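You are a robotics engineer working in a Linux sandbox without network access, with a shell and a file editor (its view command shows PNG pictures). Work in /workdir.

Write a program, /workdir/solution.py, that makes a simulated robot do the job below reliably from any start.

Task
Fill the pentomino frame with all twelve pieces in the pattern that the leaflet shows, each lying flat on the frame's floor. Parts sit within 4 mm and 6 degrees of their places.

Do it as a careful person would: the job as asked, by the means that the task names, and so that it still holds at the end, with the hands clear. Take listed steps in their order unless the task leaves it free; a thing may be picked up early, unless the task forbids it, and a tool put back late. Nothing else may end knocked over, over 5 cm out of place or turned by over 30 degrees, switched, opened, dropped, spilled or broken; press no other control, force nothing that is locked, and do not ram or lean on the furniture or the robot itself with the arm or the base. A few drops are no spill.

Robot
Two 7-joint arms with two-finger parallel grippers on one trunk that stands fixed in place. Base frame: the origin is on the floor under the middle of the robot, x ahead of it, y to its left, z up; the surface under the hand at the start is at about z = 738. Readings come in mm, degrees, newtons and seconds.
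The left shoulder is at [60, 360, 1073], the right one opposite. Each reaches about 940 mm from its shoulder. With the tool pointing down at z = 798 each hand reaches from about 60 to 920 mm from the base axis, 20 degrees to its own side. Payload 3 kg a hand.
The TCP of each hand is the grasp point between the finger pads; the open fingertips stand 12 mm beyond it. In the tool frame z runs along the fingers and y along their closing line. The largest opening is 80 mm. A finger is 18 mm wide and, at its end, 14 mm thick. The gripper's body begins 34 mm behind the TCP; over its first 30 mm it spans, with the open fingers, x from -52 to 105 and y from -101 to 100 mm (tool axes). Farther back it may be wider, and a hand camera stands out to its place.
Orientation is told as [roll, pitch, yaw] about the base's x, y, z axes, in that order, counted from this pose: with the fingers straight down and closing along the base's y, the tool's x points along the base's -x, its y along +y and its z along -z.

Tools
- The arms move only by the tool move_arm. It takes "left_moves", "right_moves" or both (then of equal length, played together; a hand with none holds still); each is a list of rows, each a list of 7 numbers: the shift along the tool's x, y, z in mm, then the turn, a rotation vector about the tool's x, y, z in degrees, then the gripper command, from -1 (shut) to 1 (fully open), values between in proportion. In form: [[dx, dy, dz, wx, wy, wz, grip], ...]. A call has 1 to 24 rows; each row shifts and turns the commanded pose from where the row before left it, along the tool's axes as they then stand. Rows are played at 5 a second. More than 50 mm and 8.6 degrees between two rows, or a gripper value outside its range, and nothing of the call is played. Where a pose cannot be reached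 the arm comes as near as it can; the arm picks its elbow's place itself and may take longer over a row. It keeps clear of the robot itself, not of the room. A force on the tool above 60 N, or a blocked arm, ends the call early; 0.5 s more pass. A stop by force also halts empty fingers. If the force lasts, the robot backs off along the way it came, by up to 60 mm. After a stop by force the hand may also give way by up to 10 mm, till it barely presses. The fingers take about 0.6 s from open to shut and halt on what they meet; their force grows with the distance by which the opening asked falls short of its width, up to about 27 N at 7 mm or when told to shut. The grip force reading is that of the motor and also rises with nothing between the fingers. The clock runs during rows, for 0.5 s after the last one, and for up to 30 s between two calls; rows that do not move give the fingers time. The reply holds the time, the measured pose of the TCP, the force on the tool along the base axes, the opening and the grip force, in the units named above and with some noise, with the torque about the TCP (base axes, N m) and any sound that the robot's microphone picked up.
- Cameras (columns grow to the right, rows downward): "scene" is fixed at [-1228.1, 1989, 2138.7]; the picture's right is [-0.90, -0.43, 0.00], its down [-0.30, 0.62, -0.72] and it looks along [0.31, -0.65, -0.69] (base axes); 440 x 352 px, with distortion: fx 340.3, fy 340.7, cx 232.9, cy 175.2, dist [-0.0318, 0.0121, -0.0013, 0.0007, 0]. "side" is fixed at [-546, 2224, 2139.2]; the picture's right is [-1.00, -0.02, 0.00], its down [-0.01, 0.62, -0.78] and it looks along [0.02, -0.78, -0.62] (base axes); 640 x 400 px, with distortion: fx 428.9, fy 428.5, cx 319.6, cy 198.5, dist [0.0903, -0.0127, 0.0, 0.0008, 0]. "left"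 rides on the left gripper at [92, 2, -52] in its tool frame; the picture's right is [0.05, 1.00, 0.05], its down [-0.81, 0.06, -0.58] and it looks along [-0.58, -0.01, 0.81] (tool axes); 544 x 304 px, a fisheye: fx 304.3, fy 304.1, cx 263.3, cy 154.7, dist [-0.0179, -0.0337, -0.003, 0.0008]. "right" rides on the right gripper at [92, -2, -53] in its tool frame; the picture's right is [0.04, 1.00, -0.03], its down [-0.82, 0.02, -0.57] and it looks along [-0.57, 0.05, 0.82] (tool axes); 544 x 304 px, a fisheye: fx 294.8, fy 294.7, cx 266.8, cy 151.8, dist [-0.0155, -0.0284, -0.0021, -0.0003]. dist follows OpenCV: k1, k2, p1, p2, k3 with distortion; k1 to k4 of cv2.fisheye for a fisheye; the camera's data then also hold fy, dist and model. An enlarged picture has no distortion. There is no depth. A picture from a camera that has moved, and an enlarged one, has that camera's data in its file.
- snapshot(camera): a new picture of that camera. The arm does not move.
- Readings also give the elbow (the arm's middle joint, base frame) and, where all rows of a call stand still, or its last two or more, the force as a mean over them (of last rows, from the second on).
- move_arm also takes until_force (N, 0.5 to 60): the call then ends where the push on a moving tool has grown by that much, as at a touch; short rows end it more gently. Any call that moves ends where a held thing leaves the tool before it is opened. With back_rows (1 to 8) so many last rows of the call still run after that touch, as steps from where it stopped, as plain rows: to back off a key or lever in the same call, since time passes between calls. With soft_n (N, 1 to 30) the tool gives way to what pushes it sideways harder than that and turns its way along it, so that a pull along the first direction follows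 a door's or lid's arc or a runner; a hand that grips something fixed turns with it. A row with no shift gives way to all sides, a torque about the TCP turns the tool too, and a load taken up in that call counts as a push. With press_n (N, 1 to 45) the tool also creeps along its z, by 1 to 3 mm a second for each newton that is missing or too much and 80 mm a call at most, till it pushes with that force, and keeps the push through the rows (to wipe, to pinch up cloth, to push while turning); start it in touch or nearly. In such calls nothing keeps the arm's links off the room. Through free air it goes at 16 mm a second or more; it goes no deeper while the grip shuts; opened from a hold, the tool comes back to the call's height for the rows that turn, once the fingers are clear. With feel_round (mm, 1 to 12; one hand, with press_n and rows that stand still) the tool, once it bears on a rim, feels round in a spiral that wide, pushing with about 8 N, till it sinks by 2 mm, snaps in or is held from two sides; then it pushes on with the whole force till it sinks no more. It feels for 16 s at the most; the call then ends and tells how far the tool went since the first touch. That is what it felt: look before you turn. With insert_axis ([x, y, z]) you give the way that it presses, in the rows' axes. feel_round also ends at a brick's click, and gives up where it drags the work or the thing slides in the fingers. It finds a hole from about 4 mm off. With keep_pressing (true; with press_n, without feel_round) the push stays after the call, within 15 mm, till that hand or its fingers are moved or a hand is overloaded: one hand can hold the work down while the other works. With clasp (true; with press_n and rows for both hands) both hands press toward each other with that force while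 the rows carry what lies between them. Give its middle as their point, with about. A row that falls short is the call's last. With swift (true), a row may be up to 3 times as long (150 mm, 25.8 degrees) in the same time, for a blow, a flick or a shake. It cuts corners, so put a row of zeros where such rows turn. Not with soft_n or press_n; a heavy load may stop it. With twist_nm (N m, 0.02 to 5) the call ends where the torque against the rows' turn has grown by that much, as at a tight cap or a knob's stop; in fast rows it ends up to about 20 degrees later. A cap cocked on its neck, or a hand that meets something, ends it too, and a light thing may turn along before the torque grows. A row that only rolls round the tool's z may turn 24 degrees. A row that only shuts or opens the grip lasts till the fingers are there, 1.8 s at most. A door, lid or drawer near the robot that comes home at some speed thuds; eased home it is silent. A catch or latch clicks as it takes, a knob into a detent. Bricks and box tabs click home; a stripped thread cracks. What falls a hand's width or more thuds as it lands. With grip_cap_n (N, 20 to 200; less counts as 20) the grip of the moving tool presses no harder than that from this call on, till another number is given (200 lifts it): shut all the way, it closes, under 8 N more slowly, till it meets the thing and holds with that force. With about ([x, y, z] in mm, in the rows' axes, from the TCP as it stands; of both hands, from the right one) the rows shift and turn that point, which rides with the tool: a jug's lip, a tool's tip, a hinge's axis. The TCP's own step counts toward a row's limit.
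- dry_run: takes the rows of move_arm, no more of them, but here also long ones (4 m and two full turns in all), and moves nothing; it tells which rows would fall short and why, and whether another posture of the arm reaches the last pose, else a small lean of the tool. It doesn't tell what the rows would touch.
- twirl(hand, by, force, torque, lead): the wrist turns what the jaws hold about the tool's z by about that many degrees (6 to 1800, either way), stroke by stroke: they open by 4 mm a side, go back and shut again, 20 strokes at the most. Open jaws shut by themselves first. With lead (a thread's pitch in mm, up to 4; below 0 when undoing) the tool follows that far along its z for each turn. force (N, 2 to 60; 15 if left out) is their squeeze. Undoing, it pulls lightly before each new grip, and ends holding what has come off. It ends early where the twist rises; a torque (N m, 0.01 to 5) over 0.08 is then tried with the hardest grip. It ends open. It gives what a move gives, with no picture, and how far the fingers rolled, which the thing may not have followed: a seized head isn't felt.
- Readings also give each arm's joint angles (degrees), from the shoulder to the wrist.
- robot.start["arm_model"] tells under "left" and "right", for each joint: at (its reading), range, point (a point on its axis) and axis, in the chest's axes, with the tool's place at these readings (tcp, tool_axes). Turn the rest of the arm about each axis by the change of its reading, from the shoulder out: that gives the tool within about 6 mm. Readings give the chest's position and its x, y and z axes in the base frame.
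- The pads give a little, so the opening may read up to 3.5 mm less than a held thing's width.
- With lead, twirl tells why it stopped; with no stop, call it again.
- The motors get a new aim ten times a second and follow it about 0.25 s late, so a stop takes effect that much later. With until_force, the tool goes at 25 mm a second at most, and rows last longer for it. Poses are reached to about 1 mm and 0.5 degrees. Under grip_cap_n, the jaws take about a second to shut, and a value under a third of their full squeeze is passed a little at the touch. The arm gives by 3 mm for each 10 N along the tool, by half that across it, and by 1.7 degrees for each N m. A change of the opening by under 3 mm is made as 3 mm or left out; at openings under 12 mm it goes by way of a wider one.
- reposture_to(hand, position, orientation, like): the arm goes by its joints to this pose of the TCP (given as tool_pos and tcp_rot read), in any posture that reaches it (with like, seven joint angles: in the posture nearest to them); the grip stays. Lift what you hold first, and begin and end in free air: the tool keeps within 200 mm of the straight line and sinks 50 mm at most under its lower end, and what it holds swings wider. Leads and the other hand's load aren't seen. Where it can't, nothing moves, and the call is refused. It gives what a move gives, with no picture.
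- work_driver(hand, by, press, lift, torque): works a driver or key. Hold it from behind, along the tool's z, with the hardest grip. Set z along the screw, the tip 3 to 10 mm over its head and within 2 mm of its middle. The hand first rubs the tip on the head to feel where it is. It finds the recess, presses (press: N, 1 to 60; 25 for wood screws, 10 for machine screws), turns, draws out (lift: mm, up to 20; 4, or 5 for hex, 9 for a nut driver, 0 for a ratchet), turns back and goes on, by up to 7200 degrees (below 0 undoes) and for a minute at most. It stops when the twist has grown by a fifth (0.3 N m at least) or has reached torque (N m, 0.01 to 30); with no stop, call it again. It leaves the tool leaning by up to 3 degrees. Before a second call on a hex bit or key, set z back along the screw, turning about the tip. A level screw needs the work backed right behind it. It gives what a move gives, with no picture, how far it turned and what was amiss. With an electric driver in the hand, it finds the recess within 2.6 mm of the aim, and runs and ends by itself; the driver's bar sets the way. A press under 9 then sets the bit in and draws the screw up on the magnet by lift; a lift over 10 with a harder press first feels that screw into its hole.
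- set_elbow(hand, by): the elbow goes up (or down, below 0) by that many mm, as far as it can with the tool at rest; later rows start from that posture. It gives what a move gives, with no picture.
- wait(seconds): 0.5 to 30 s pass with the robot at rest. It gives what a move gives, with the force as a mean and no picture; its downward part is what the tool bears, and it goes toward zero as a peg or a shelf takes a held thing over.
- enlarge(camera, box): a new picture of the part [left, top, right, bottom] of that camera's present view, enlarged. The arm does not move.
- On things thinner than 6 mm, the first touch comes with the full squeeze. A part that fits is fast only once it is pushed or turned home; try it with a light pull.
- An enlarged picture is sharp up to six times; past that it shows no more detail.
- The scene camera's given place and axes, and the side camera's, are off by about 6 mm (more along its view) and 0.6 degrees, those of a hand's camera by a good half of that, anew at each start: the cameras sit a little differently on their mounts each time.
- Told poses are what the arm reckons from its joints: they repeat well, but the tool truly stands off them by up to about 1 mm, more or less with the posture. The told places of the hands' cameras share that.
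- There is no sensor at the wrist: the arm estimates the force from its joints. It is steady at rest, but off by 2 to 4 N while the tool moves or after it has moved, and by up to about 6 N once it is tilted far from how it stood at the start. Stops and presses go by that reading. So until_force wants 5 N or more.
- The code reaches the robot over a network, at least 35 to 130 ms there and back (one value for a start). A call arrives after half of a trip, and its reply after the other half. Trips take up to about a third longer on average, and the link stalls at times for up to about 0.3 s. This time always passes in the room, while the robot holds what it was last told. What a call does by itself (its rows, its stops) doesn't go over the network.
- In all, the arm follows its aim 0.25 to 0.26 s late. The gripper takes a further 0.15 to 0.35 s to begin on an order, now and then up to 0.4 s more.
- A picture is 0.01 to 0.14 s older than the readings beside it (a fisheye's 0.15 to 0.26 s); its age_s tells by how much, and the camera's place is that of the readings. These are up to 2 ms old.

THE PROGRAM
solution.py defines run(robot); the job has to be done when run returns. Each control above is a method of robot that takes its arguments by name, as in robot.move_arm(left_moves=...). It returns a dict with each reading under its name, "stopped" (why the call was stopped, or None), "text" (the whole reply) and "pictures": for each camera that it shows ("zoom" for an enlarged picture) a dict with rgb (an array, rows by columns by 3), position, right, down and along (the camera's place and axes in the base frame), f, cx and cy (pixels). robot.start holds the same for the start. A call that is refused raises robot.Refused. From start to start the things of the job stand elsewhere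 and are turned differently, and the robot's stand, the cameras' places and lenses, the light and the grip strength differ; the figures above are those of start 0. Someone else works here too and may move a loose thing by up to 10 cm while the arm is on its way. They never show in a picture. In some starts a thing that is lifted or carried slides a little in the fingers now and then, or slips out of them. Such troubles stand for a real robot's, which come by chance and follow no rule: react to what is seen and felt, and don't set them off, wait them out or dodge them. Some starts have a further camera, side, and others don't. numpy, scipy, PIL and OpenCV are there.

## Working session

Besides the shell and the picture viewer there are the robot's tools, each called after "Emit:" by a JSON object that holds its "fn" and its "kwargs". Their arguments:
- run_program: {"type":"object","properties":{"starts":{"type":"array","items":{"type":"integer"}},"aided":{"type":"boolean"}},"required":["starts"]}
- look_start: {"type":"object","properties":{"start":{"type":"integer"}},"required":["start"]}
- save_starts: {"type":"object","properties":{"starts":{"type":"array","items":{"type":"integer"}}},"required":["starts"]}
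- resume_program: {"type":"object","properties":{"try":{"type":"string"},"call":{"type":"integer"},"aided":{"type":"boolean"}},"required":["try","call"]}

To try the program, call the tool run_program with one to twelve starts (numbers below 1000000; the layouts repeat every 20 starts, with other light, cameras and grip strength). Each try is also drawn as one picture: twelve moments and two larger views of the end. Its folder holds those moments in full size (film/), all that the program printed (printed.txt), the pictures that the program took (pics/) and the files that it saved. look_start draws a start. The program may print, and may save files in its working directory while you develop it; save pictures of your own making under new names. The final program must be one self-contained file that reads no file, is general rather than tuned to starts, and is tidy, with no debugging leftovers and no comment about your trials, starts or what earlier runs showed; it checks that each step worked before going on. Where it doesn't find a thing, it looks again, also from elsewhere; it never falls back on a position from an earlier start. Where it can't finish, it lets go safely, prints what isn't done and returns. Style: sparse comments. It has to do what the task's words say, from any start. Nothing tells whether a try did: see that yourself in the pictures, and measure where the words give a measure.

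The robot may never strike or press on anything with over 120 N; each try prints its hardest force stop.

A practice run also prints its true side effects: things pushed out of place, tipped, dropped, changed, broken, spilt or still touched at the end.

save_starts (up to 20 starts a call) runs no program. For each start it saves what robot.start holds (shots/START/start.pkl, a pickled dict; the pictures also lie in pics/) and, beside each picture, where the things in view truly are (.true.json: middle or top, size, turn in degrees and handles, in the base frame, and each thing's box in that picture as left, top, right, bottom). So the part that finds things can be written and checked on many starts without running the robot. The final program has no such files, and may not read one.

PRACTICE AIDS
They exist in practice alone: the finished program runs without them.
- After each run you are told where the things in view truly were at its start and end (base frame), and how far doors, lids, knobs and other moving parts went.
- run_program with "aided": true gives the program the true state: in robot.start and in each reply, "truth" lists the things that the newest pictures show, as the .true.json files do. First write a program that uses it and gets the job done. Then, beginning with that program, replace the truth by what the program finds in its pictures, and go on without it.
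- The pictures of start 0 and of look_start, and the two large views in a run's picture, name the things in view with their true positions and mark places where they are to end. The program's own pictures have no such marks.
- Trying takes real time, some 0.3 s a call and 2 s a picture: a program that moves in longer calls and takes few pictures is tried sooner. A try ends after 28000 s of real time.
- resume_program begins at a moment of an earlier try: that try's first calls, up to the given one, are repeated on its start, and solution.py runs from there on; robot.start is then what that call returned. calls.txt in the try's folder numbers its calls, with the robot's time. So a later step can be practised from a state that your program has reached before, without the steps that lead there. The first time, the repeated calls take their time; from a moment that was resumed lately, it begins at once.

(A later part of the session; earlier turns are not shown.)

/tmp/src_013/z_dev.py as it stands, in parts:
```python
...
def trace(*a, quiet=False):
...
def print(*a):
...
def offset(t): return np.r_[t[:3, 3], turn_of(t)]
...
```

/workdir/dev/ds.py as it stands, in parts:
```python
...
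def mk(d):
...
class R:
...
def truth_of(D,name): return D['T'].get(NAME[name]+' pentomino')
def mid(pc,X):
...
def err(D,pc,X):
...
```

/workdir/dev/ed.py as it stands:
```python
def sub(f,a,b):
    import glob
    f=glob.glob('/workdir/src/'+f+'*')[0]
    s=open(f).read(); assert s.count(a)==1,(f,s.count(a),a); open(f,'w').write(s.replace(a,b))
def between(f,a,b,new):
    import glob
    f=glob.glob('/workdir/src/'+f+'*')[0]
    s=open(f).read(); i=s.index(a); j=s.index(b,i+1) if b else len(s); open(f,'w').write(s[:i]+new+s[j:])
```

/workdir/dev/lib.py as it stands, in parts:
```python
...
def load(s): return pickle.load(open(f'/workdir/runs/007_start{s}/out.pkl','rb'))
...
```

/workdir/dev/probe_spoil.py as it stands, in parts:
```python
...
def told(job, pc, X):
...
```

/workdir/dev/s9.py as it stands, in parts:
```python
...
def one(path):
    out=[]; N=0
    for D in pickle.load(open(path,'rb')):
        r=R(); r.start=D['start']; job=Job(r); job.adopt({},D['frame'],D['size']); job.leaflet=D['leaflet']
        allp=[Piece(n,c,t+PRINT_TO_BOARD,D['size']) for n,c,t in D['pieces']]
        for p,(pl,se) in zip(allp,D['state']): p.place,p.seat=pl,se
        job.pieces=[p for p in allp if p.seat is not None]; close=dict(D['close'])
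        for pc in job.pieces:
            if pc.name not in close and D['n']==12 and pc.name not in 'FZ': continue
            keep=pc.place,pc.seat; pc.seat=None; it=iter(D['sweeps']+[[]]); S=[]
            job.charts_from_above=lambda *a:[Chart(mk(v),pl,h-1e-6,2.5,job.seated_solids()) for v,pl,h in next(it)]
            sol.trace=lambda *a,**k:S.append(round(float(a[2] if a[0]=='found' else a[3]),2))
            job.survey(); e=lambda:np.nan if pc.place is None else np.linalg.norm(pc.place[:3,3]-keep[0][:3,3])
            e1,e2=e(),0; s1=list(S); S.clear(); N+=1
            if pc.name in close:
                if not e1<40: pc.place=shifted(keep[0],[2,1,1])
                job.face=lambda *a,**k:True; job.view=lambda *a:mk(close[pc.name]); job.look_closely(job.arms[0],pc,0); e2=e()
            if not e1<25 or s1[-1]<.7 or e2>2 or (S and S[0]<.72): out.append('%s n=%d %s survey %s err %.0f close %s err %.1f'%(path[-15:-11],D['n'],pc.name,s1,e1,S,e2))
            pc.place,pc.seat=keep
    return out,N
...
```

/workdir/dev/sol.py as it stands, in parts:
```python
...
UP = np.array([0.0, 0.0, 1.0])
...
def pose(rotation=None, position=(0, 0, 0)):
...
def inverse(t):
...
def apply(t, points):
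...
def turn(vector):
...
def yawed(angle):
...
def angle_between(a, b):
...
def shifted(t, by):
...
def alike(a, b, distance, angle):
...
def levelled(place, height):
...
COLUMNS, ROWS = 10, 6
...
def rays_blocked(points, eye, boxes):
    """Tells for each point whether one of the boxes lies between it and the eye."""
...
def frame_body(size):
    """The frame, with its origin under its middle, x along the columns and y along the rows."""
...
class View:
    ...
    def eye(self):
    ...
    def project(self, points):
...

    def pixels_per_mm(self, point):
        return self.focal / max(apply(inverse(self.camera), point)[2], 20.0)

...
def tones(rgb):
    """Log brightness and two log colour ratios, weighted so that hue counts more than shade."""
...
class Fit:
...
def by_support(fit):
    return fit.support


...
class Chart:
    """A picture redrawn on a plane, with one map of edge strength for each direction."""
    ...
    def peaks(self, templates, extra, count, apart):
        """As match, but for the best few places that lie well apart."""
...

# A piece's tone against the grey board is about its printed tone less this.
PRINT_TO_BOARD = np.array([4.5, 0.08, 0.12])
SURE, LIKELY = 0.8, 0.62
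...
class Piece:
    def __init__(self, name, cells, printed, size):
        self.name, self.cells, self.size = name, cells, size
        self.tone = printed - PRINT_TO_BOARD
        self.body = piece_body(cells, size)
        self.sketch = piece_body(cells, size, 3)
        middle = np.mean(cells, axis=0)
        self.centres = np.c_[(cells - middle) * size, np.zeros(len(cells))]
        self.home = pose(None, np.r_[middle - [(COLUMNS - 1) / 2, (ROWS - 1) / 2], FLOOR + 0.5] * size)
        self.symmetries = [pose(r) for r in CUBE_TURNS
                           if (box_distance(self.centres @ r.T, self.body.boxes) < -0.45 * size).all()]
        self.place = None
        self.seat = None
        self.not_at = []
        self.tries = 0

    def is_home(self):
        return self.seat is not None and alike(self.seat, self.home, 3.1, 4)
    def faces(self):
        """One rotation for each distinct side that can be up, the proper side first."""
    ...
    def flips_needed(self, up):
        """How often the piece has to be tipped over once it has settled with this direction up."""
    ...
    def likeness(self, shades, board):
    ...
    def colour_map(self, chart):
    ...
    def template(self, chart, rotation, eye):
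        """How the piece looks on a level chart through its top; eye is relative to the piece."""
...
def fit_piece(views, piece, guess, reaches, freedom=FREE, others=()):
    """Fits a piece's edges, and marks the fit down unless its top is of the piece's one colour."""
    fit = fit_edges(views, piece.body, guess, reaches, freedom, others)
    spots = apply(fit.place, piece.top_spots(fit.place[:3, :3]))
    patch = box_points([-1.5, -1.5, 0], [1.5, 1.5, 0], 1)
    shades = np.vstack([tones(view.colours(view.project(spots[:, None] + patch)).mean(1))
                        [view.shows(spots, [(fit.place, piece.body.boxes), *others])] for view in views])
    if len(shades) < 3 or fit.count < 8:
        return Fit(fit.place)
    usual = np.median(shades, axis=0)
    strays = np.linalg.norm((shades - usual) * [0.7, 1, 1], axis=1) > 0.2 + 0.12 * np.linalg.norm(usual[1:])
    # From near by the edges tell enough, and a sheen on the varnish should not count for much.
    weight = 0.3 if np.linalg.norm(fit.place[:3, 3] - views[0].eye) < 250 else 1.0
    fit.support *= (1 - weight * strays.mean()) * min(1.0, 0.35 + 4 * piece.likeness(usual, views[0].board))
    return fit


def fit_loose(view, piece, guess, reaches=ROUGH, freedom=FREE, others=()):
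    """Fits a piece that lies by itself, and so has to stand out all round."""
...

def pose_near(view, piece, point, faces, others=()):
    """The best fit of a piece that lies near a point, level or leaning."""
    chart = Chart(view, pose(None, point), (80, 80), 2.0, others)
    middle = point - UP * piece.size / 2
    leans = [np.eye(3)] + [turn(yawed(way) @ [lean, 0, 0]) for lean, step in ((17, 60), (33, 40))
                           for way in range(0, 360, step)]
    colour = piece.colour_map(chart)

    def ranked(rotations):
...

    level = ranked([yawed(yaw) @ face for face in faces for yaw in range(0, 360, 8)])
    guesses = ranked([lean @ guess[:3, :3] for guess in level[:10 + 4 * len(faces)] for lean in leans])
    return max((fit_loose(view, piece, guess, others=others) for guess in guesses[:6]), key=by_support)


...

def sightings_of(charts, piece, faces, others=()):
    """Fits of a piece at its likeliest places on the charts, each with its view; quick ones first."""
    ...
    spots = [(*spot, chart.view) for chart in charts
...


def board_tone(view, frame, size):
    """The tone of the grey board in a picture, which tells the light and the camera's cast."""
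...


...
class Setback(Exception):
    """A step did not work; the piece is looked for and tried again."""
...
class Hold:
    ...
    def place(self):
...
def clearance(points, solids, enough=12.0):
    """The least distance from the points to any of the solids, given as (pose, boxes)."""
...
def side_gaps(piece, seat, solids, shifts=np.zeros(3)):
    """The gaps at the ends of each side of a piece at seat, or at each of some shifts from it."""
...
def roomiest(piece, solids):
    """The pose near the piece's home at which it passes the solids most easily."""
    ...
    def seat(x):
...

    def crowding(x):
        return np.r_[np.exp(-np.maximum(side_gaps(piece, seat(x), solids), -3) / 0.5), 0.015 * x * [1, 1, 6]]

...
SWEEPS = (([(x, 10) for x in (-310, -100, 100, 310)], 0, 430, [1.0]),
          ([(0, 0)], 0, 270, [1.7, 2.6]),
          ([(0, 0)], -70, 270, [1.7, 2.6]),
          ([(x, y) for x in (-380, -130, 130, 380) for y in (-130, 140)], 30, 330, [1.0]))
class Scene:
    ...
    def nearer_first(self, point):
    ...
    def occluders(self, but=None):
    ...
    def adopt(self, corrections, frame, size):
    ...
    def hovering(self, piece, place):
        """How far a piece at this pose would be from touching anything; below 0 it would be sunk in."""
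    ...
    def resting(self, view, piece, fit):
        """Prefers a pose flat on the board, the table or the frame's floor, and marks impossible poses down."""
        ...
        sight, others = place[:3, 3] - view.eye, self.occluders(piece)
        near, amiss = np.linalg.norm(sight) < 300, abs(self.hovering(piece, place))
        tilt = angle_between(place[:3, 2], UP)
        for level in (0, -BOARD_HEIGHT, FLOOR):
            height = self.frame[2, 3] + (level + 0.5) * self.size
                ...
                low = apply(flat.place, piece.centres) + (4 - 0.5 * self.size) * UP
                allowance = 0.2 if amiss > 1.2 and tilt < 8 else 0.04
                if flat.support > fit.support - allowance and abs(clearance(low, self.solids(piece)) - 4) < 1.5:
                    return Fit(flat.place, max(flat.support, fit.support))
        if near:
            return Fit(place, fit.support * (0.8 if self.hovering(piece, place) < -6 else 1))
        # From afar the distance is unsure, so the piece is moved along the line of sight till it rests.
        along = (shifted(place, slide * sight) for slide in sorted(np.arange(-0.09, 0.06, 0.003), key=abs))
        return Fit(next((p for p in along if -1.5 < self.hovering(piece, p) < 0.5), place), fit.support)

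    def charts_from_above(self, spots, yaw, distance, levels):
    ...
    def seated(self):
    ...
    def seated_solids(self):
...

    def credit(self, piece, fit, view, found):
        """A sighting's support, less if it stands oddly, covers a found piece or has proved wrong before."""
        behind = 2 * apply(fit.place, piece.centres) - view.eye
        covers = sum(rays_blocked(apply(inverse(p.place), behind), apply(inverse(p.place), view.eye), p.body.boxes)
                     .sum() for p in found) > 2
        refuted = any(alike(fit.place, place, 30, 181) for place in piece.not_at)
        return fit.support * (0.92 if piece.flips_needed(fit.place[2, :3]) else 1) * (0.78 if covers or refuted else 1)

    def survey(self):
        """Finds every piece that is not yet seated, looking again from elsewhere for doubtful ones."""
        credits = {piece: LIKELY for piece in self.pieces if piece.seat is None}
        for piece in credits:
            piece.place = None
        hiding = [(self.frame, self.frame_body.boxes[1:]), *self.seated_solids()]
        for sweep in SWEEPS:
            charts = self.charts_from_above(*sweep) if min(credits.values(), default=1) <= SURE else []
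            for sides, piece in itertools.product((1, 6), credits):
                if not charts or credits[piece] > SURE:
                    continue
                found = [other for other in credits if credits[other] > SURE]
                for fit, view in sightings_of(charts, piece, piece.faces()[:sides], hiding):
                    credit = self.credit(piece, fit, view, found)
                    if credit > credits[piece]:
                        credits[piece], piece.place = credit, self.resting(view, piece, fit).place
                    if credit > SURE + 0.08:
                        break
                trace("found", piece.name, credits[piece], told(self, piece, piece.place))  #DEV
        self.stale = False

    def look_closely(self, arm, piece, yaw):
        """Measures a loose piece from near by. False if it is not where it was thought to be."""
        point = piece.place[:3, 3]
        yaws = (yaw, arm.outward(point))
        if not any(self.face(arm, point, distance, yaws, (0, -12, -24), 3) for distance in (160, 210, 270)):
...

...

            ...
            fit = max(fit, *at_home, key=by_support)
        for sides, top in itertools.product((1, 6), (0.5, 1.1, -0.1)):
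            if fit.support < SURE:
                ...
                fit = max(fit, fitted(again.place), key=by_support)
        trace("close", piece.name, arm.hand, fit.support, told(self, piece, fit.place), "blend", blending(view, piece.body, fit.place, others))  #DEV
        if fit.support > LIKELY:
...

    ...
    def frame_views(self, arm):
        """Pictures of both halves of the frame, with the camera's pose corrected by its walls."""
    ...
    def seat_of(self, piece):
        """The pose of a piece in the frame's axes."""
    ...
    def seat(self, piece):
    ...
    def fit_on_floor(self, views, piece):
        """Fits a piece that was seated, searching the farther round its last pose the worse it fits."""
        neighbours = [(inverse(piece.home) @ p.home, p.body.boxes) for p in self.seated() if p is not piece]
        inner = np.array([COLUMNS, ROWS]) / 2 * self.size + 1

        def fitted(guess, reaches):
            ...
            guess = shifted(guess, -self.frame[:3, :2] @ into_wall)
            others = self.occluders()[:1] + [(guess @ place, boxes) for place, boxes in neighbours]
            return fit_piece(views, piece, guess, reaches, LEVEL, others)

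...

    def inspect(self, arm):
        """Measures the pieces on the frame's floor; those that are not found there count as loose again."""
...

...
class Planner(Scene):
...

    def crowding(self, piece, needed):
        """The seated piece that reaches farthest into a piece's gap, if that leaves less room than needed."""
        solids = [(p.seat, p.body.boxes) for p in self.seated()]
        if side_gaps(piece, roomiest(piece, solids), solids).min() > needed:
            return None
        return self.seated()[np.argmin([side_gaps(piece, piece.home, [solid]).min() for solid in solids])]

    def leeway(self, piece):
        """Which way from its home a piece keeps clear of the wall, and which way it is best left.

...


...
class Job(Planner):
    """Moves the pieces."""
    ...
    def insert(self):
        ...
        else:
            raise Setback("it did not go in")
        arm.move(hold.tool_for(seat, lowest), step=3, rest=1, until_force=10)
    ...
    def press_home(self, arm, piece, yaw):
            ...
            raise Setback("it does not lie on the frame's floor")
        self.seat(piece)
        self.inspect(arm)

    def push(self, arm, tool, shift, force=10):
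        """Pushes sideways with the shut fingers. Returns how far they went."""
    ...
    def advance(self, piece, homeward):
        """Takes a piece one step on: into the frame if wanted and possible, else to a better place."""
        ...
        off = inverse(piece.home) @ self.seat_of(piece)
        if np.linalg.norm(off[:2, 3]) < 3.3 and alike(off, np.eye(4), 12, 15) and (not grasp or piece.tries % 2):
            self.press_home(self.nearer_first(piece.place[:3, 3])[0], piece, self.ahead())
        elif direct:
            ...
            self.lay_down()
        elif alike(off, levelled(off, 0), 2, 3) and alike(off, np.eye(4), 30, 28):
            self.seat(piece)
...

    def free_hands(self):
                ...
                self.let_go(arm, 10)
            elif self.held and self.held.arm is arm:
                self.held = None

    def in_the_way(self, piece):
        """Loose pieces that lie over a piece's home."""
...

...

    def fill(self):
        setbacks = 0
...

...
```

View /workdir/dev/o.png

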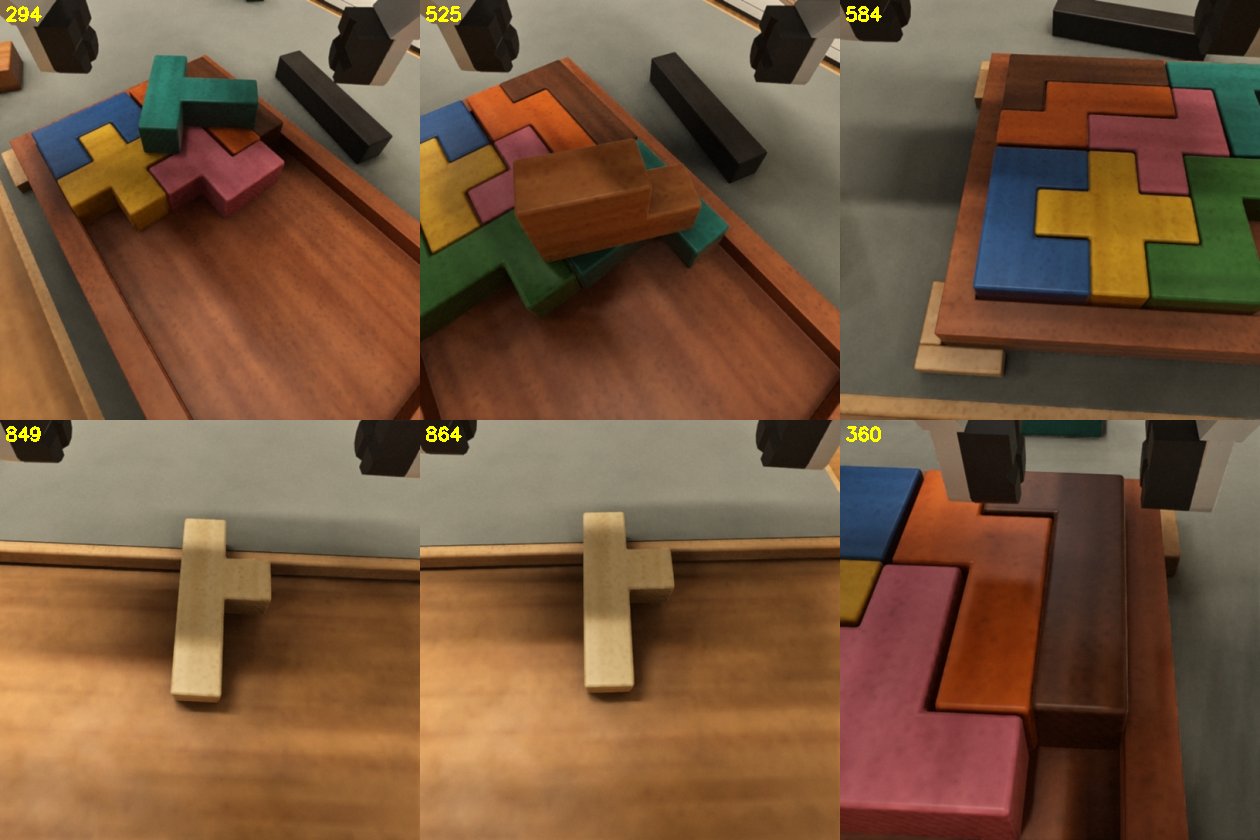

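```bash
cd /workdir/dev && python3 - <<'EOF'
from ed import *
between('f_pieces','def sightings_of','def board_tone','''def by_outline(charts, piece, face, others):
    """Fits of a piece with one side up where its outline matches best, each with its view; quick ones first."""
    rotations = [yawed(yaw) @ face for yaw in np.arange(0, 360, 7.5)]
    templates = [piece.template(charts[0], r, 1e4 * UP) for r in rotations]
    spots = [(*spot, chart.view) for chart in charts
             for spot in chart.peaks(templates, [piece.colour_map(chart)], 5, 40)]
    spots = sorted(spots, key=lambda spot: -spot[0])[:10]
    for _, point, number, view in spots:
        yield fit_loose(view, piece, pose(rotations[number], point - UP * piece.size / 2), others=others), view
    for _, point, _, view in spots[:6]:
        yield pose_near(view, piece, point, face, others), view


def proper_sightings(charts, piece, others):
    """Fits of a piece where it last lay, and then elsewhere with its proper side up."""
    if piece.last_place is not None:
        view = min((chart.view for chart in charts), key=lambda v: v.off_centre(piece.last_place[:3, 3]))
        yield fit_loose(view, piece, piece.last_place, others=others), view
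    yield from by_outline(charts, piece, np.eye(3), others)


def odd_sightings(charts, piece, others):
    """Fits of a piece on any side where a patch of its colour stands out, and then upside down elsewhere."""
    spots = []
    for chart in charts:
        around = tones(cv2.medianBlur(chart.rgb.astype(np.uint8), 41))
        distinct = 1 - np.exp(-((chart.tones - around) ** 2).sum(-1) / 0.18 ** 2)
        patches = cv2.blur(cv2.erode(np.sqrt(piece.colour_map(chart)) * distinct * chart.valid, np.ones((5, 5))), (9, 9))
        spots += [(*spot, chart.view) for spot in chart.peaks([[(Chart.DIRECTIONS, 0, 0, 1.0)]], [patches], 4, 40)]
    for _, point, _, view in sorted(spots, key=lambda spot: -spot[0])[:7]:
        yield max((pose_near(view, piece, point, face, others) for face in piece.faces()), key=by_support), view
    yield from by_outline(charts, piece, turn([180, 0, 0]), others)


''')
sub('f_pieces','def pose_near(view, piece, point, faces, others=()):\n    """The best fit of a piece that lies near a point, level or leaning."""','def pose_near(view, piece, point, face, others):\n    """The best fit of a piece that lies near a point with one side up, level or leaning."""')
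sub('f_pieces','yawed(yaw) @ face for face in faces for yaw in range(0, 360, 8)','yawed(yaw) @ face for yaw in range(0, 360, 8)')
sub('f_pieces','level[:10 + 4 * len(faces)]','level[:14]')
sub('f_pieces','        self.place = None\n        self.seat = None\n','        self.place = self.last_place = None\n        self.seat = None\n')
sub('f_pieces','''# A piece's tone against the grey board is about its printed tone less this.
PRINT_TO_BOARD = np.array([4.5, 0.08, 0.12])''','''# A piece's tone against the grey board is about its printed tone less this.
PRINT_TO_BOARD = np.array([4.58, 0.08, 0.12])''')
between('f_pieces','    # From near by the edges tell enough','    return fit\n','''    # From near by the edges tell enough; a sheen or the hand's shadow should not count for much.
    weight = 0.3 if np.linalg.norm(fit.place[:3, 3] - views[0].eye) < 250 else 0.8
    fit.support *= (1 - weight * strays.mean()) * min(1.0, 0.35 + 3 * piece.likeness(usual, views[0].board) ** weight)
''')
sub('c_vision','''    def pixels_per_mm''','''    def off_centre(self, point):
        return np.linalg.norm(self.project(point) - self.centre)

    def pixels_per_mm''')
sub('i_scene','''        return Fit(next((p for p in along if -1.5 < self.hovering(piece, p) < 0.5), place), fit.support)''','''        return next((Fit(p, fit.support) for p in along if -1.5 < self.hovering(piece, p) < 0.5),
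                    Fit(place, 0.8 * fit.support))''')
between('i_scene','    def credit','    def look_closely','''    def credit(self, piece, fit, view, found):
        """How far a sighting counts: less if it is scant, stands oddly, covers a found piece or proved wrong."""
        behind = 2 * apply(fit.place, piece.centres) - view.eye
        covers = sum(rays_blocked(apply(inverse(p.place), behind), apply(inverse(p.place), view.eye), p.body.boxes)
                     .sum() for p in found) > 2
        refuted = any(alike(fit.place, place, 30, 181) for place in piece.not_at)
        return (min(1.0, 0.6 + fit.count / 100) * (0.95 if piece.flips_needed(fit.place[2, :3]) else 1)
                * (0.78 if covers or refuted else 1))

    def survey(self):
        """Finds every piece that is not yet seated, looking again from elsewhere for doubtful ones."""
        scores = {piece: LIKELY for piece in self.pieces if piece.seat is None}
        for piece in scores:
            piece.last_place, piece.place = piece.last_place if piece.place is None else piece.place, None
        hiding = [(self.frame, self.frame_body.boxes[1:]), *self.seated_solids()]
        for sweep in SWEEPS:
            charts = self.charts_from_above(*sweep) if min(scores.values(), default=1) <= SURE else []
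            for sightings, piece in itertools.product((proper_sightings, odd_sightings), scores):
                if not charts or scores[piece] > SURE:
                    continue
                found = [other for other in scores if scores[other] > SURE]
                for fit, view in sightings(charts, piece, hiding):
                    credit = self.credit(piece, fit, view, found)
                    if credit * fit.support > scores[piece]:
                        fit = self.resting(view, piece, fit)
                    if credit * fit.support > scores[piece]:
                        scores[piece], piece.place = credit * fit.support, fit.place
                    if scores[piece] > SURE + 0.08:
                        break
                trace("found", piece.name, scores[piece], told(self, piece, piece.place))  #DEV
        self.stale = False

''')
between('i_scene','        for sides, top in itertools','        trace("close"','''        for faces, top in itertools.product((piece.faces()[:1], piece.faces()[1:]), (0.5, 1.1, -0.1)):
            if fit.support < SURE:
                guesses = (pose_near(view, piece, point + UP * top * self.size, face, others).place for face in faces)
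                fit = max([fit, *map(fitted, guesses)], key=by_support)
''')
EOF
sed -i 's/t+PRINT_TO_BOARD/t+[4.5,.08,.12]/; s/o\[.tone.\]+PRINT_TO_BOARD/o["tone"]+[4.5,.08,.12]/' ds.py s8.py s9.py
cat > s11.py <<'EOF'
from ds import *
from multiprocessing import Pool
def setup(D):
    r=R(); r.start=D['start']; job=Job(r); job.adopt({},D['frame'],D['size']); job.leaflet=D['leaflet']
    job.pieces=[Piece(n,c,t+D.get('ptb',[4.5,.08,.12]),D['size']) for n,c,t in D['pieces']]
    for p in job.pieces:
        t=truth_of(D,p.name); H=job.frame@p.home
        if err(D,p,H)<4: p.place=shifted(H,(t['centre']-mid(p,H))*[1,1,0]); job.seat(p)
    return job
def one(a):
    path,i=a; D=pickle.load(open(path,'rb'))[i]; job=setup(D); it=iter(D['sweeps']); log={}
    job.charts_from_above=lambda *a:[Chart(mk(v),pl,h,2.5,job.seated_solids()) for v,pl,h in next(it)]
    sol.trace=lambda *a,**k:log.setdefault(a[1],[]).append(round(float(a[2]),2))
    t0=time.process_time(); job.survey(); out=[]
    for p in job.pieces:
        t=truth_of(D,p.name); e=err(D,p,p.place)
        if p.seat is None and (t.get('tilt',0)>28 or not e<15): out.append('%s k%d sw%d %s %s err %.0f tilt %.0f/%s z %.0f cpu %.0f'%(path[-14:-10],D['k'],sum(map(bool,D['sweeps'])),p.name,log.get(p.name),e,-1 if p.place is None else angle_between(p.place[:3,2],UP),t.get('tilt'),t['centre'][2]-job.frame[2,3],time.process_time()-t0))
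    return out
if __name__=='__main__':
    A=[(p,i) for p in sorted(glob.glob('/workdir/runs/%s_*/spoil.pkl'%sys.argv[1])) for i in range(len(pickle.load(open(p,'rb'))))]
    with Pool(2) as P:
        for out in P.imap(one,A): [print(l,flush=True) for l in out]
EOF
export OMP_NUM_THREADS=1 OPENBLAS_NUM_THREADS=1; time python3 s11.py 014
```

```text
4000 k159 sw1 U [0.93] err 1 tilt 0/180 z -4 cpu 4
4000 k343 sw1 Z [0.62, 0.89] err 1 tilt 179/180 z 21 cpu 7
4001 k169 sw1 U [0.66, 0.84] err 2 tilt 87/90 z 50 cpu 15
4001 k451 sw1 W [0.65, 0.65] err 25 tilt 13/0 z 41 cpu 16
4004 k300 sw1 T [0.92] err 1 tilt 19/160 z 31 cpu 3
4005 k74 sw3 L [0.62, 0.62, 0.62, 0.8, 0.8, 0.8] err 2 tilt 179/180 z 20 cpu 50
4005 k808 sw3 L [0.62, 0.92] err 1 tilt 89/90 z 37 cpu 46
4005 k808 sw3 T [0.7, 0.7, 0.7, 0.7, 0.89] err 2 tilt 48/131 z 20 cpu 46
4005 k1149 sw3 L [0.62, 0.81] err 1 tilt 90/90 z 37 cpu 21
4005 k1149 sw3 T [0.91] err 1 tilt 29/151 z 17 cpu 21
4005 k1348 sw2 L [0.63, 0.9] err 1 tilt 90/90 z 37 cpu 21
4005 k1348 sw2 T [0.93] err 1 tilt 29/151 z 17 cpu 21
4011 k197 sw1 X [0.96] err 10 tilt 19/180 z 9 cpu 4
4011 k494 sw4 P [0.72, 0.72, 0.72, 0.72, 0.72, 0.76, 0.76, 0.76] err 89 tilt 166/90 z 50 cpu 81
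4012 k72 sw4 L [0.62, 0.91] err 1 tilt 90/90 z 39 cpu 9
4012 k415 sw2 T [0.62, 0.85] err 23 tilt 72/90 z 61 cpu 17
4012 k523 sw1 P [0.72, 0.89] err 7 tilt 167/180 z -4 cpu 20
4012 k657 sw3 W [0.62, 0.64, 0.64, 0.84] err 4 tilt 89/90 z 61 cpu 32
real	3m10.705s
user	6m8.933s
sys	0m0.362s
```

```bash
cd /workdir/dev && python3 - <<'EOF'
from ed import *
between('f_pieces','def odd_sightings','def board_tone','''def odd_sightings(charts, piece, others):
    """Fits of a piece on any side where it last was or where its colour stands out, and then upside down."""
    spots = []
    for chart in charts:
        around = tones(cv2.medianBlur(chart.rgb.astype(np.uint8), 41))
        distinct = chart.valid * (1 - np.exp(-((chart.tones - around) ** 2).sum(-1) / 0.18 ** 2))
        patches = cv2.blur(cv2.erode(distinct * np.sqrt(piece.colour_map(chart)), np.ones((5, 5))), (9, 9))
        spots += [(*spot, chart.view) for spot in chart.peaks([[(Chart.DIRECTIONS, 0, 0, 1.0)]], [patches], 4, 40)]
    spots = [(point, view) for _, point, _, view in sorted(spots, key=lambda spot: -spot[0])[:7]]
    if piece.last_place is not None:
        below = [(np.r_[piece.last_place[:2, 3], chart.plane[2, 3]], chart.view) for chart in charts]
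        spots = sorted(below, key=lambda spot: spot[1].off_centre(spot[0]))[:2] + spots
    for point, view in spots:
        yield max((pose_near(view, piece, point, face, others) for face in piece.faces()), key=by_support), view
    yield from by_outline(charts, piece, turn([180, 0, 0]), others)


''')
between('i_scene','    def inspect',None,'''    def lying_over(self, piece, place):
        """The loose pieces that lie in or over the space which a piece takes up at some place."""
        space = apply(place, np.vstack([piece.body.corners + k * self.size * UP for k in (0, 1)]))
        return [other for other in self.pieces if other is not piece and other.seat is None
                and other.place is not None and not alike(self.seat_of(other), other.home, 3.3, 4)
                and clearance(space, [(other.place, other.body.boxes)]) < 8]

    def inspect(self, arm):
        """Measures the uncovered pieces on the frame's floor; those not found there count as loose again."""
        pieces = [piece for piece in self.seated() if not self.lying_over(piece, piece.place)]
        views = self.frame_views(arm) if pieces else []
        for piece, fit in [(piece, self.fit_on_floor(views, piece)) for piece in pieces]:
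            trace("  seat", piece.name, fit.support, offset(inverse(self.frame @ piece.home) @ fit.place)[[0, 1, 5]], quiet=alike(piece.place, fit.place, .6, .6) and fit.support > .7)  #DEV
            if fit.support > LIKELY:
                piece.place, piece.seat = fit.place, inverse(self.frame) @ fit.place
            else:
                piece.seat, self.stale = None, True
''')
sub('i_scene','''            others = self.occluders()[:1] + [(guess @ place, boxes) for place, boxes in neighbours]
''','''            others = [(self.frame, self.frame_body.boxes), *loose, *((guess @ t, boxes) for t, boxes in neighbours)]
''')
sub('i_scene','''        inner = np.array([COLUMNS, ROWS]) / 2 * self.size + 1
''','''        loose = [(p.place, p.body.boxes) for p in self.pieces if p.seat is None and p.place is not None]
        inner = np.array([COLUMNS, ROWS]) / 2 * self.size + 1
''')
sub('k_job','''        if np.linalg.norm(off[:2, 3]) < 3.3 and alike(off, np.eye(4), 12, 15) and (not grasp or piece.tries % 2):
''','''        in_gap = np.linalg.norm(off[:2, 3]) < 3.3 and alike(off, np.eye(4), 12, 15)
        on_floor = alike(off, levelled(off, 0), 1.5, 3)
        if in_gap and (on_floor or not grasp or piece.tries % 2):
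''')
sub('k_job','elif alike(off, levelled(off, 0), 2, 3) and alike(off, np.eye(4), 30, 28):','elif on_floor and alike(off, np.eye(4), 30, 28):')
sub('k_job','''            elif self.held and self.held.arm is arm:
                self.held = None
''','''            elif self.held and self.held.arm is arm:
                self.held.piece.last_place, self.held = self.held.place(), None
''')
sub('k_job','''        self.seat(piece)
        self.inspect(arm)
''','''        self.seat(piece)
        self.failed_picks.clear()
        self.inspect(arm)
''')
between('k_job','    def in_the_way','    def fill','''    def make_room(self, piece):
        """Pushes home the seated pieces that have strayed or that crowd this piece's gap."""
        for _ in range(5):
            astray = [p for p in self.seated() if not p.is_home()]
            if piece.seat is None and not astray:
                astray = self.crowding(piece, 0.3 if piece.stuck else -0.1)
            plan = next(filter(None, map(self.shove_plan, astray)), None)
            if plan is None or self.stale:
                return
            self.push(*plan, force=15)
            self.inspect(plan[0])

    def work_on(self, piece):
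        if self.stale or piece.place is None:
            self.survey()
            self.inspect(self.nearer_first(self.frame[:3, 3])[0])
        self.make_room(piece)
        if piece.is_home() or self.stale:
            return
        piece.seat = None
        if piece.place is None:
            piece.tries += 3
            raise Setback("it was not found")
        blocking = self.lying_over(piece, self.frame @ piece.home)
        self.advance(blocking[0] if blocking else piece, not blocking)

''')
sub('k_job','''            raise Setback("it did not go in")''','''            piece.stuck = True
            raise Setback("it did not go in")''')
sub('f_pieces','        self.tries = 0\n','        self.tries = 0\n        self.stuck = False\n')
between('j_plan','    def crowding','    def leeway','''    def crowding(self, piece, needed):
        """The seated pieces that reach into a piece's gap, if they leave less room than needed; worst first."""
        solids = [(p.seat, p.body.boxes) for p in self.seated()]
        if side_gaps(piece, roomiest(piece, solids), solids).min() > needed:
            return []
        gaps = {other: side_gaps(piece, piece.home, [solid]).min() for other, solid in zip(self.seated(), solids)}
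        return sorted((other for other in gaps if gaps[other] <= needed), key=gaps.get)

''')
EOF
export OMP_NUM_THREADS=1 OPENBLAS_NUM_THREADS=1; python3 s1.py | grep -v "err [0-9] \|err 1[0-2] " & python3 s8.py | awk '$7<0.85'; wait; timeout 450 python3 s9.py 3006 3010 3019 3008
```

```text
1002 50 L 0.85 3.0 -> 0.83 tilt 0.0 hover -0.0
1002 516 I 0.74 0.0 -> 0.75 tilt 0.0 hover -0.0
3003 49 L 0.78 0.0 -> 0.78 tilt 0.0 hover -0.3
3003 427 I 0.89 6.0 -> 0.84 tilt 0.0 hover 0.0
3006 50 L 0.77 97.0 -> 0.74 tilt 0.0 hover -0.1
3014 433 I 0.76 0.0 -> 0.75 tilt 0.0 hover -0.1
3019 442 I 0.75 4.0 -> 0.77 tilt 0.0 hover -0.0
012_start2000 sweeps 1 cpu 4 min sup 0.88
012_start2001 sweeps 1 cpu 3 min sup 0.88
012_start2002 sweeps 4 cpu 36 min sup 0.88
012_start2003 sweeps 1 cpu 4 min sup 0.91
012_start2006 sweeps 1 cpu 3 min sup 0.92
012_start2007 sweeps 1 cpu 4 min sup 0.89
012_start2008 sweeps 1 cpu 3 min sup 0.89
012_start2009 sweeps 1 cpu 5 min sup 0.87
012_start2010 sweeps 1 cpu 3 min sup 0.92
012_start2014 sweeps 1 cpu 5 min sup 0.87
012_start2016 sweeps 1 cpu 5 min sup 0.83
012_start2019 sweeps 1 cpu 4 min sup 0.89
3008 n=12 I survey [0.9] err 25 close [0.97] err 0.5
3019 n=12 I survey [0.94] err 25 close [0.94] err 0.3
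56
```

```bash
cd /workdir/dev && python3 - <<'EOF'
from ed import *
sub('i_scene','''        near, amiss = np.linalg.norm(sight) < 300, abs(self.hovering(piece, place))
        tilt = angle_between(place[:3, 2], UP)
''','''        hover, tilt = self.hovering(piece, place), angle_between(place[:3, 2], UP)
''')
sub('i_scene','0.2 if amiss > 1.2 and','0.2 if abs(hover) > 1.2 and')
sub('i_scene','''        if near:
            return Fit(place, fit.support * (0.8 if self.hovering(piece, place) < -6 else 1))
''','''        if np.linalg.norm(sight) < 300:
            return Fit(place, fit.support * np.interp(hover, [-7, -3, 3, 7], [0.8, 1, 1, 0.9]))
''')
EOF
cat sim.py; cat plan.py | head -30; cd ..; for f in runs/0{09,10,11,13,14}_*/log.txt; do awk '/ close /{c[$3]=$0} /not under the fingers|not where it was seen/{n=substr($4,1,1); want=n} / found /{ if ($3==want) {print FILENAME, last[want], "->", $5,$6,$7; want=""} last[$3]=$5" "$6" "$7}' $f; done | grep -v "4005\|1002/\|1009" | sed 's/runs.//; s/.log.txt//' | head -30
```

```text
from plan import *
def simpush(q,tool,shift):
    X=q.place; F=apply(tool,np.vstack([finger_points(0),box_points([-9,-14,-4],[9,14,12],3)])); n=int(np.linalg.norm(shift)); w=unit(shift)
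    c2=(q.centres**2).sum(1).mean()*0.8+40
    for k in range(n):
        for _ in range(4):
            P=F+w*(k+1); L=apply(inverse(X),P); d=box_distance(L,q.body.boxes); i=d.argmin()
            if d[i]>0.5: break
            g=np.array([box_distance(apply(inverse(X),P[i]+e*.1)[None],q.body.boxes)[0]-d[i] for e in np.eye(3)])*[1,1,0]
            nrm=-unit(g); f=unit(nrm+0.8*w); r=(P[i]-X[:3,3])*[1,1,0]; om=np.cross(r,f)[2]/c2
            a=(0.6-d[i])/max(0.3,(f+om*np.cross(UP,r))@nrm)
            X=pose(yawed(np.degrees(a*om))@X[:3,:3],X[:3,3]+a*f)
    return X
def settle(job,q,X):
    up=X[2,:3]; ax=np.abs(up).argmax(); f=X[:3,ax]*np.sign(up[ax]); R=turn(unit(np.cross(f,UP))*angle_between(f,UP))@X[:3,:3]
    return pose(R,[X[0,3],X[1,3],job.frame[2,3]-(q.body.corners@R[2]).min()])
def solve(job,q):
    out=[]; job.failed_picks=[]
    for step in range(8):
        arm,g,direct=job.plan(q,True)
        if direct: return True,out
        if g:
            arm.width=g.width; job.held=h=Hold(arm,q,inverse(g.on_piece)); l0=lean_of(q.place@g.on_piece); q.place=None
            pl=next(job.resting_places(h)); job.held=None
            q.place=settle(job,q,pl); out.append('stop(%.0f>%.0f,res%.0f,f%d)'%(l0,lean_of(pl@g.on_piece),np.degrees(np.arccos(min(1,np.abs(pl[2,:3]).max()))),q.flips_needed(q.place[2,:3])))
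        else:
            p=job.push_plan(q)
            if not p: return False,out+['NONE']
            job.failed_picks.append(p[1]); q.place=simpush(q,p[1],p[2]); out.append('push(%.0f %.0f l%.0f)'%(*p[2][:2],lean_of(p[1])))
    return False,out
if __name__=='__main__':
    mode=sys.argv[1]; rng=np.random.default_rng(int(sys.argv[2])); N=int(sys.argv[3]); ok=0
    for it in range(N):
        s=int(rng.integers(20)); k=int(rng.integers(12))
        if mode=='given': s,k=[(0,0),(2,10),(4,6),(13,10)][it]
        job=mkjob(s); q=job.pieces[k]
        while mode!='given':
            if mode=='far': X=job.frame@pose(yawed(rng.uniform(0,360)),[rng.uniform(-330,330),rng.uniform(180,228),job.size/2])
            else:
                f=q.faces(); R=f[rng.integers(len(f))]
                X=settle(job,q,job.frame@pose(yawed(rng.uniform(0,360))@R,[rng.uniform(-330,330),rng.uniform(-60,170),0]))
                if q.flips_needed(X[2,:3]) in ((0,3) if len(f)>1 else ()): continue
            if clearance(apply(X,q.sketch.points),job.occluders(q),20)>10 and min(np.linalg.norm((X[:3,3]-a.shoulder)[:2]) for a in job.arms)<868: q.place=X; break
        for p in job.pieces[:k]: p.seat=p.home; p.place=job.frame@p.home
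        u=apply(inverse(job.frame),q.place[:3,3]); d=min(np.linalg.norm((q.place[:3,3]-a.shoulder)[:2]) for a in job.arms); f0=q.flips_needed(q.place[2,:3]); t0=time.time()
        r,out=solve(job,q); ok+=r
        if not r or len(out)>(2 if mode=='far' else 0): print(it,s,q.name,'u%.0f v%.0f d%.0f f%d'%(u[0],u[1],d,f0),'ok' if r else 'FAILED',*out,'%.0fs'%(time.time()-t0),flush=True)
    print(ok,'of',N)
from lib import *
from truth import truth
sol.trace=lambda *a,**k:None
ORDER='LNUXFTZPVWIY'
class FR:
    def __init__(s,n): s.start=pickle.load(open(f'/workdir/shots/{n}/start.pkl','rb'))
def mkjob(s):
    T={**truth((s+20)%40),**truth(s)}
    job=Job(FR(s)); F,p=frame_truth(T); job.adopt({},F,p); job.leaflet=(-290,290)
    job.pieces=[Piece(n,CELLS[n],np.zeros(3),p) for n in ORDER]; P={q.name:q for q in job.pieces}
    for nm,t in T.items():
        if nm.endswith(' pentomino'):
            n,X=piece_truth(t,p)
            if t['tilt']>1:
                loc=apply(inverse(F),X[:3,3])[:2]/p-BOARD_MIDDLE; k=(np.abs(loc)-BOARD_HALF).argmax()
                out=F[:3,k]*np.sign(loc[k]); sg=1 if t['foot_top_z'][0]<F[2,3]-6 else -1
                R=turn(np.cross(UP,out)*sg*t['tilt']); X=pose(R@X[:3,:3],t['centre']+R@(X[:3,3]-t['centre']))
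            P[n].place=X
    return job
if __name__=='__main__':
  for s in map(int,sys.argv[1:]):
    job=mkjob(s); out=[]; t0=time.time()
    for q in job.pieces:
        if q.place is None: out.append(q.name+'?'); continue
        arm,g,direct=job.plan(q,True)
        if not direct:
            u=apply(inverse(job.frame),q.place[:3,3])
            out.append('%s%s(u%.0f v%.0f t%.0f d%.0f%s)'%('' if g else 'FAIL ',q.name,u[0],u[1],angle_between(q.place[:3,2],UP),min(np.linalg.norm((q.place[:3,3]-a.shoulder)[:2]) for a in job.arms),' lean%.0f'%lean_of(q.place@g.on_piece) if g else (lambda d:' drag %s lean%.0f'%(d[2],lean_of(d[1])) if d else ' NODRAG')(job.push_plan(q))))
        q.seat=q.home; q.place=job.frame@q.home
    print(s,*out,'%.0fs'%(time.time()-t0),flush=True)
009_start13 (557 408 767) -> (557 407 767)
009_start13 (557 407 767) -> (557 407 767)
009_start13 (484 267 737) -> (484 267 737)
009_start13 (484 267 737) -> (483 266 734)
009_start13 (705 -120 762) -> (756 -86 767)
009_start13 (827 105 767) -> (827 110 767)
009_start13 (827 110 767) -> (827 114 767)
009_start13 (827 114 767) -> (828 116 767)
009_start13 (828 116 767) -> (827 122 767)
009_start13 (827 122 767) -> (827 130 767)
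009_start13 (827 130 767) -> (829 134 764)
010_start2 (603 -44 787) -> (600 -47 797)
010_start2 (602 -45 793) -> (600 -47 801)
010_start2 (613 -108 801) -> (611 -108 804)
010_start2 (554 -67 754) -> (548 -71 784)
010_start4 (782 23 759) -> (633 164 759)
011_start1003 (680 -105 799) -> (491 -68 758)
011_start1003 (809 103 775) -> (680 123 777)
011_start1015 (736 268 757) -> (789 285 757)
013_start3006 (682 233 771) -> (674 172 771)
013_start3010 (787 290 755) -> (748 246 755)
013_start3014 (566 234 765) -> (558 309 762)
014_start4000 (417 235 748) -> (417 234 748)
014_start4001 (757 107 767) -> (758 170 767)
014_start4001 (654 -34 772) -> None | true
014_start4011 (601 -460 774) -> (645 -426 769)
014_start4011 (679 -41 799) -> (679 -41 800)
014_start4011 (669 -23 781) -> None | true
014_start4011 (662 -60 780) -> (661 -63 796)
014_start4011 (508 -356 769) -> (508 -357 775)
```

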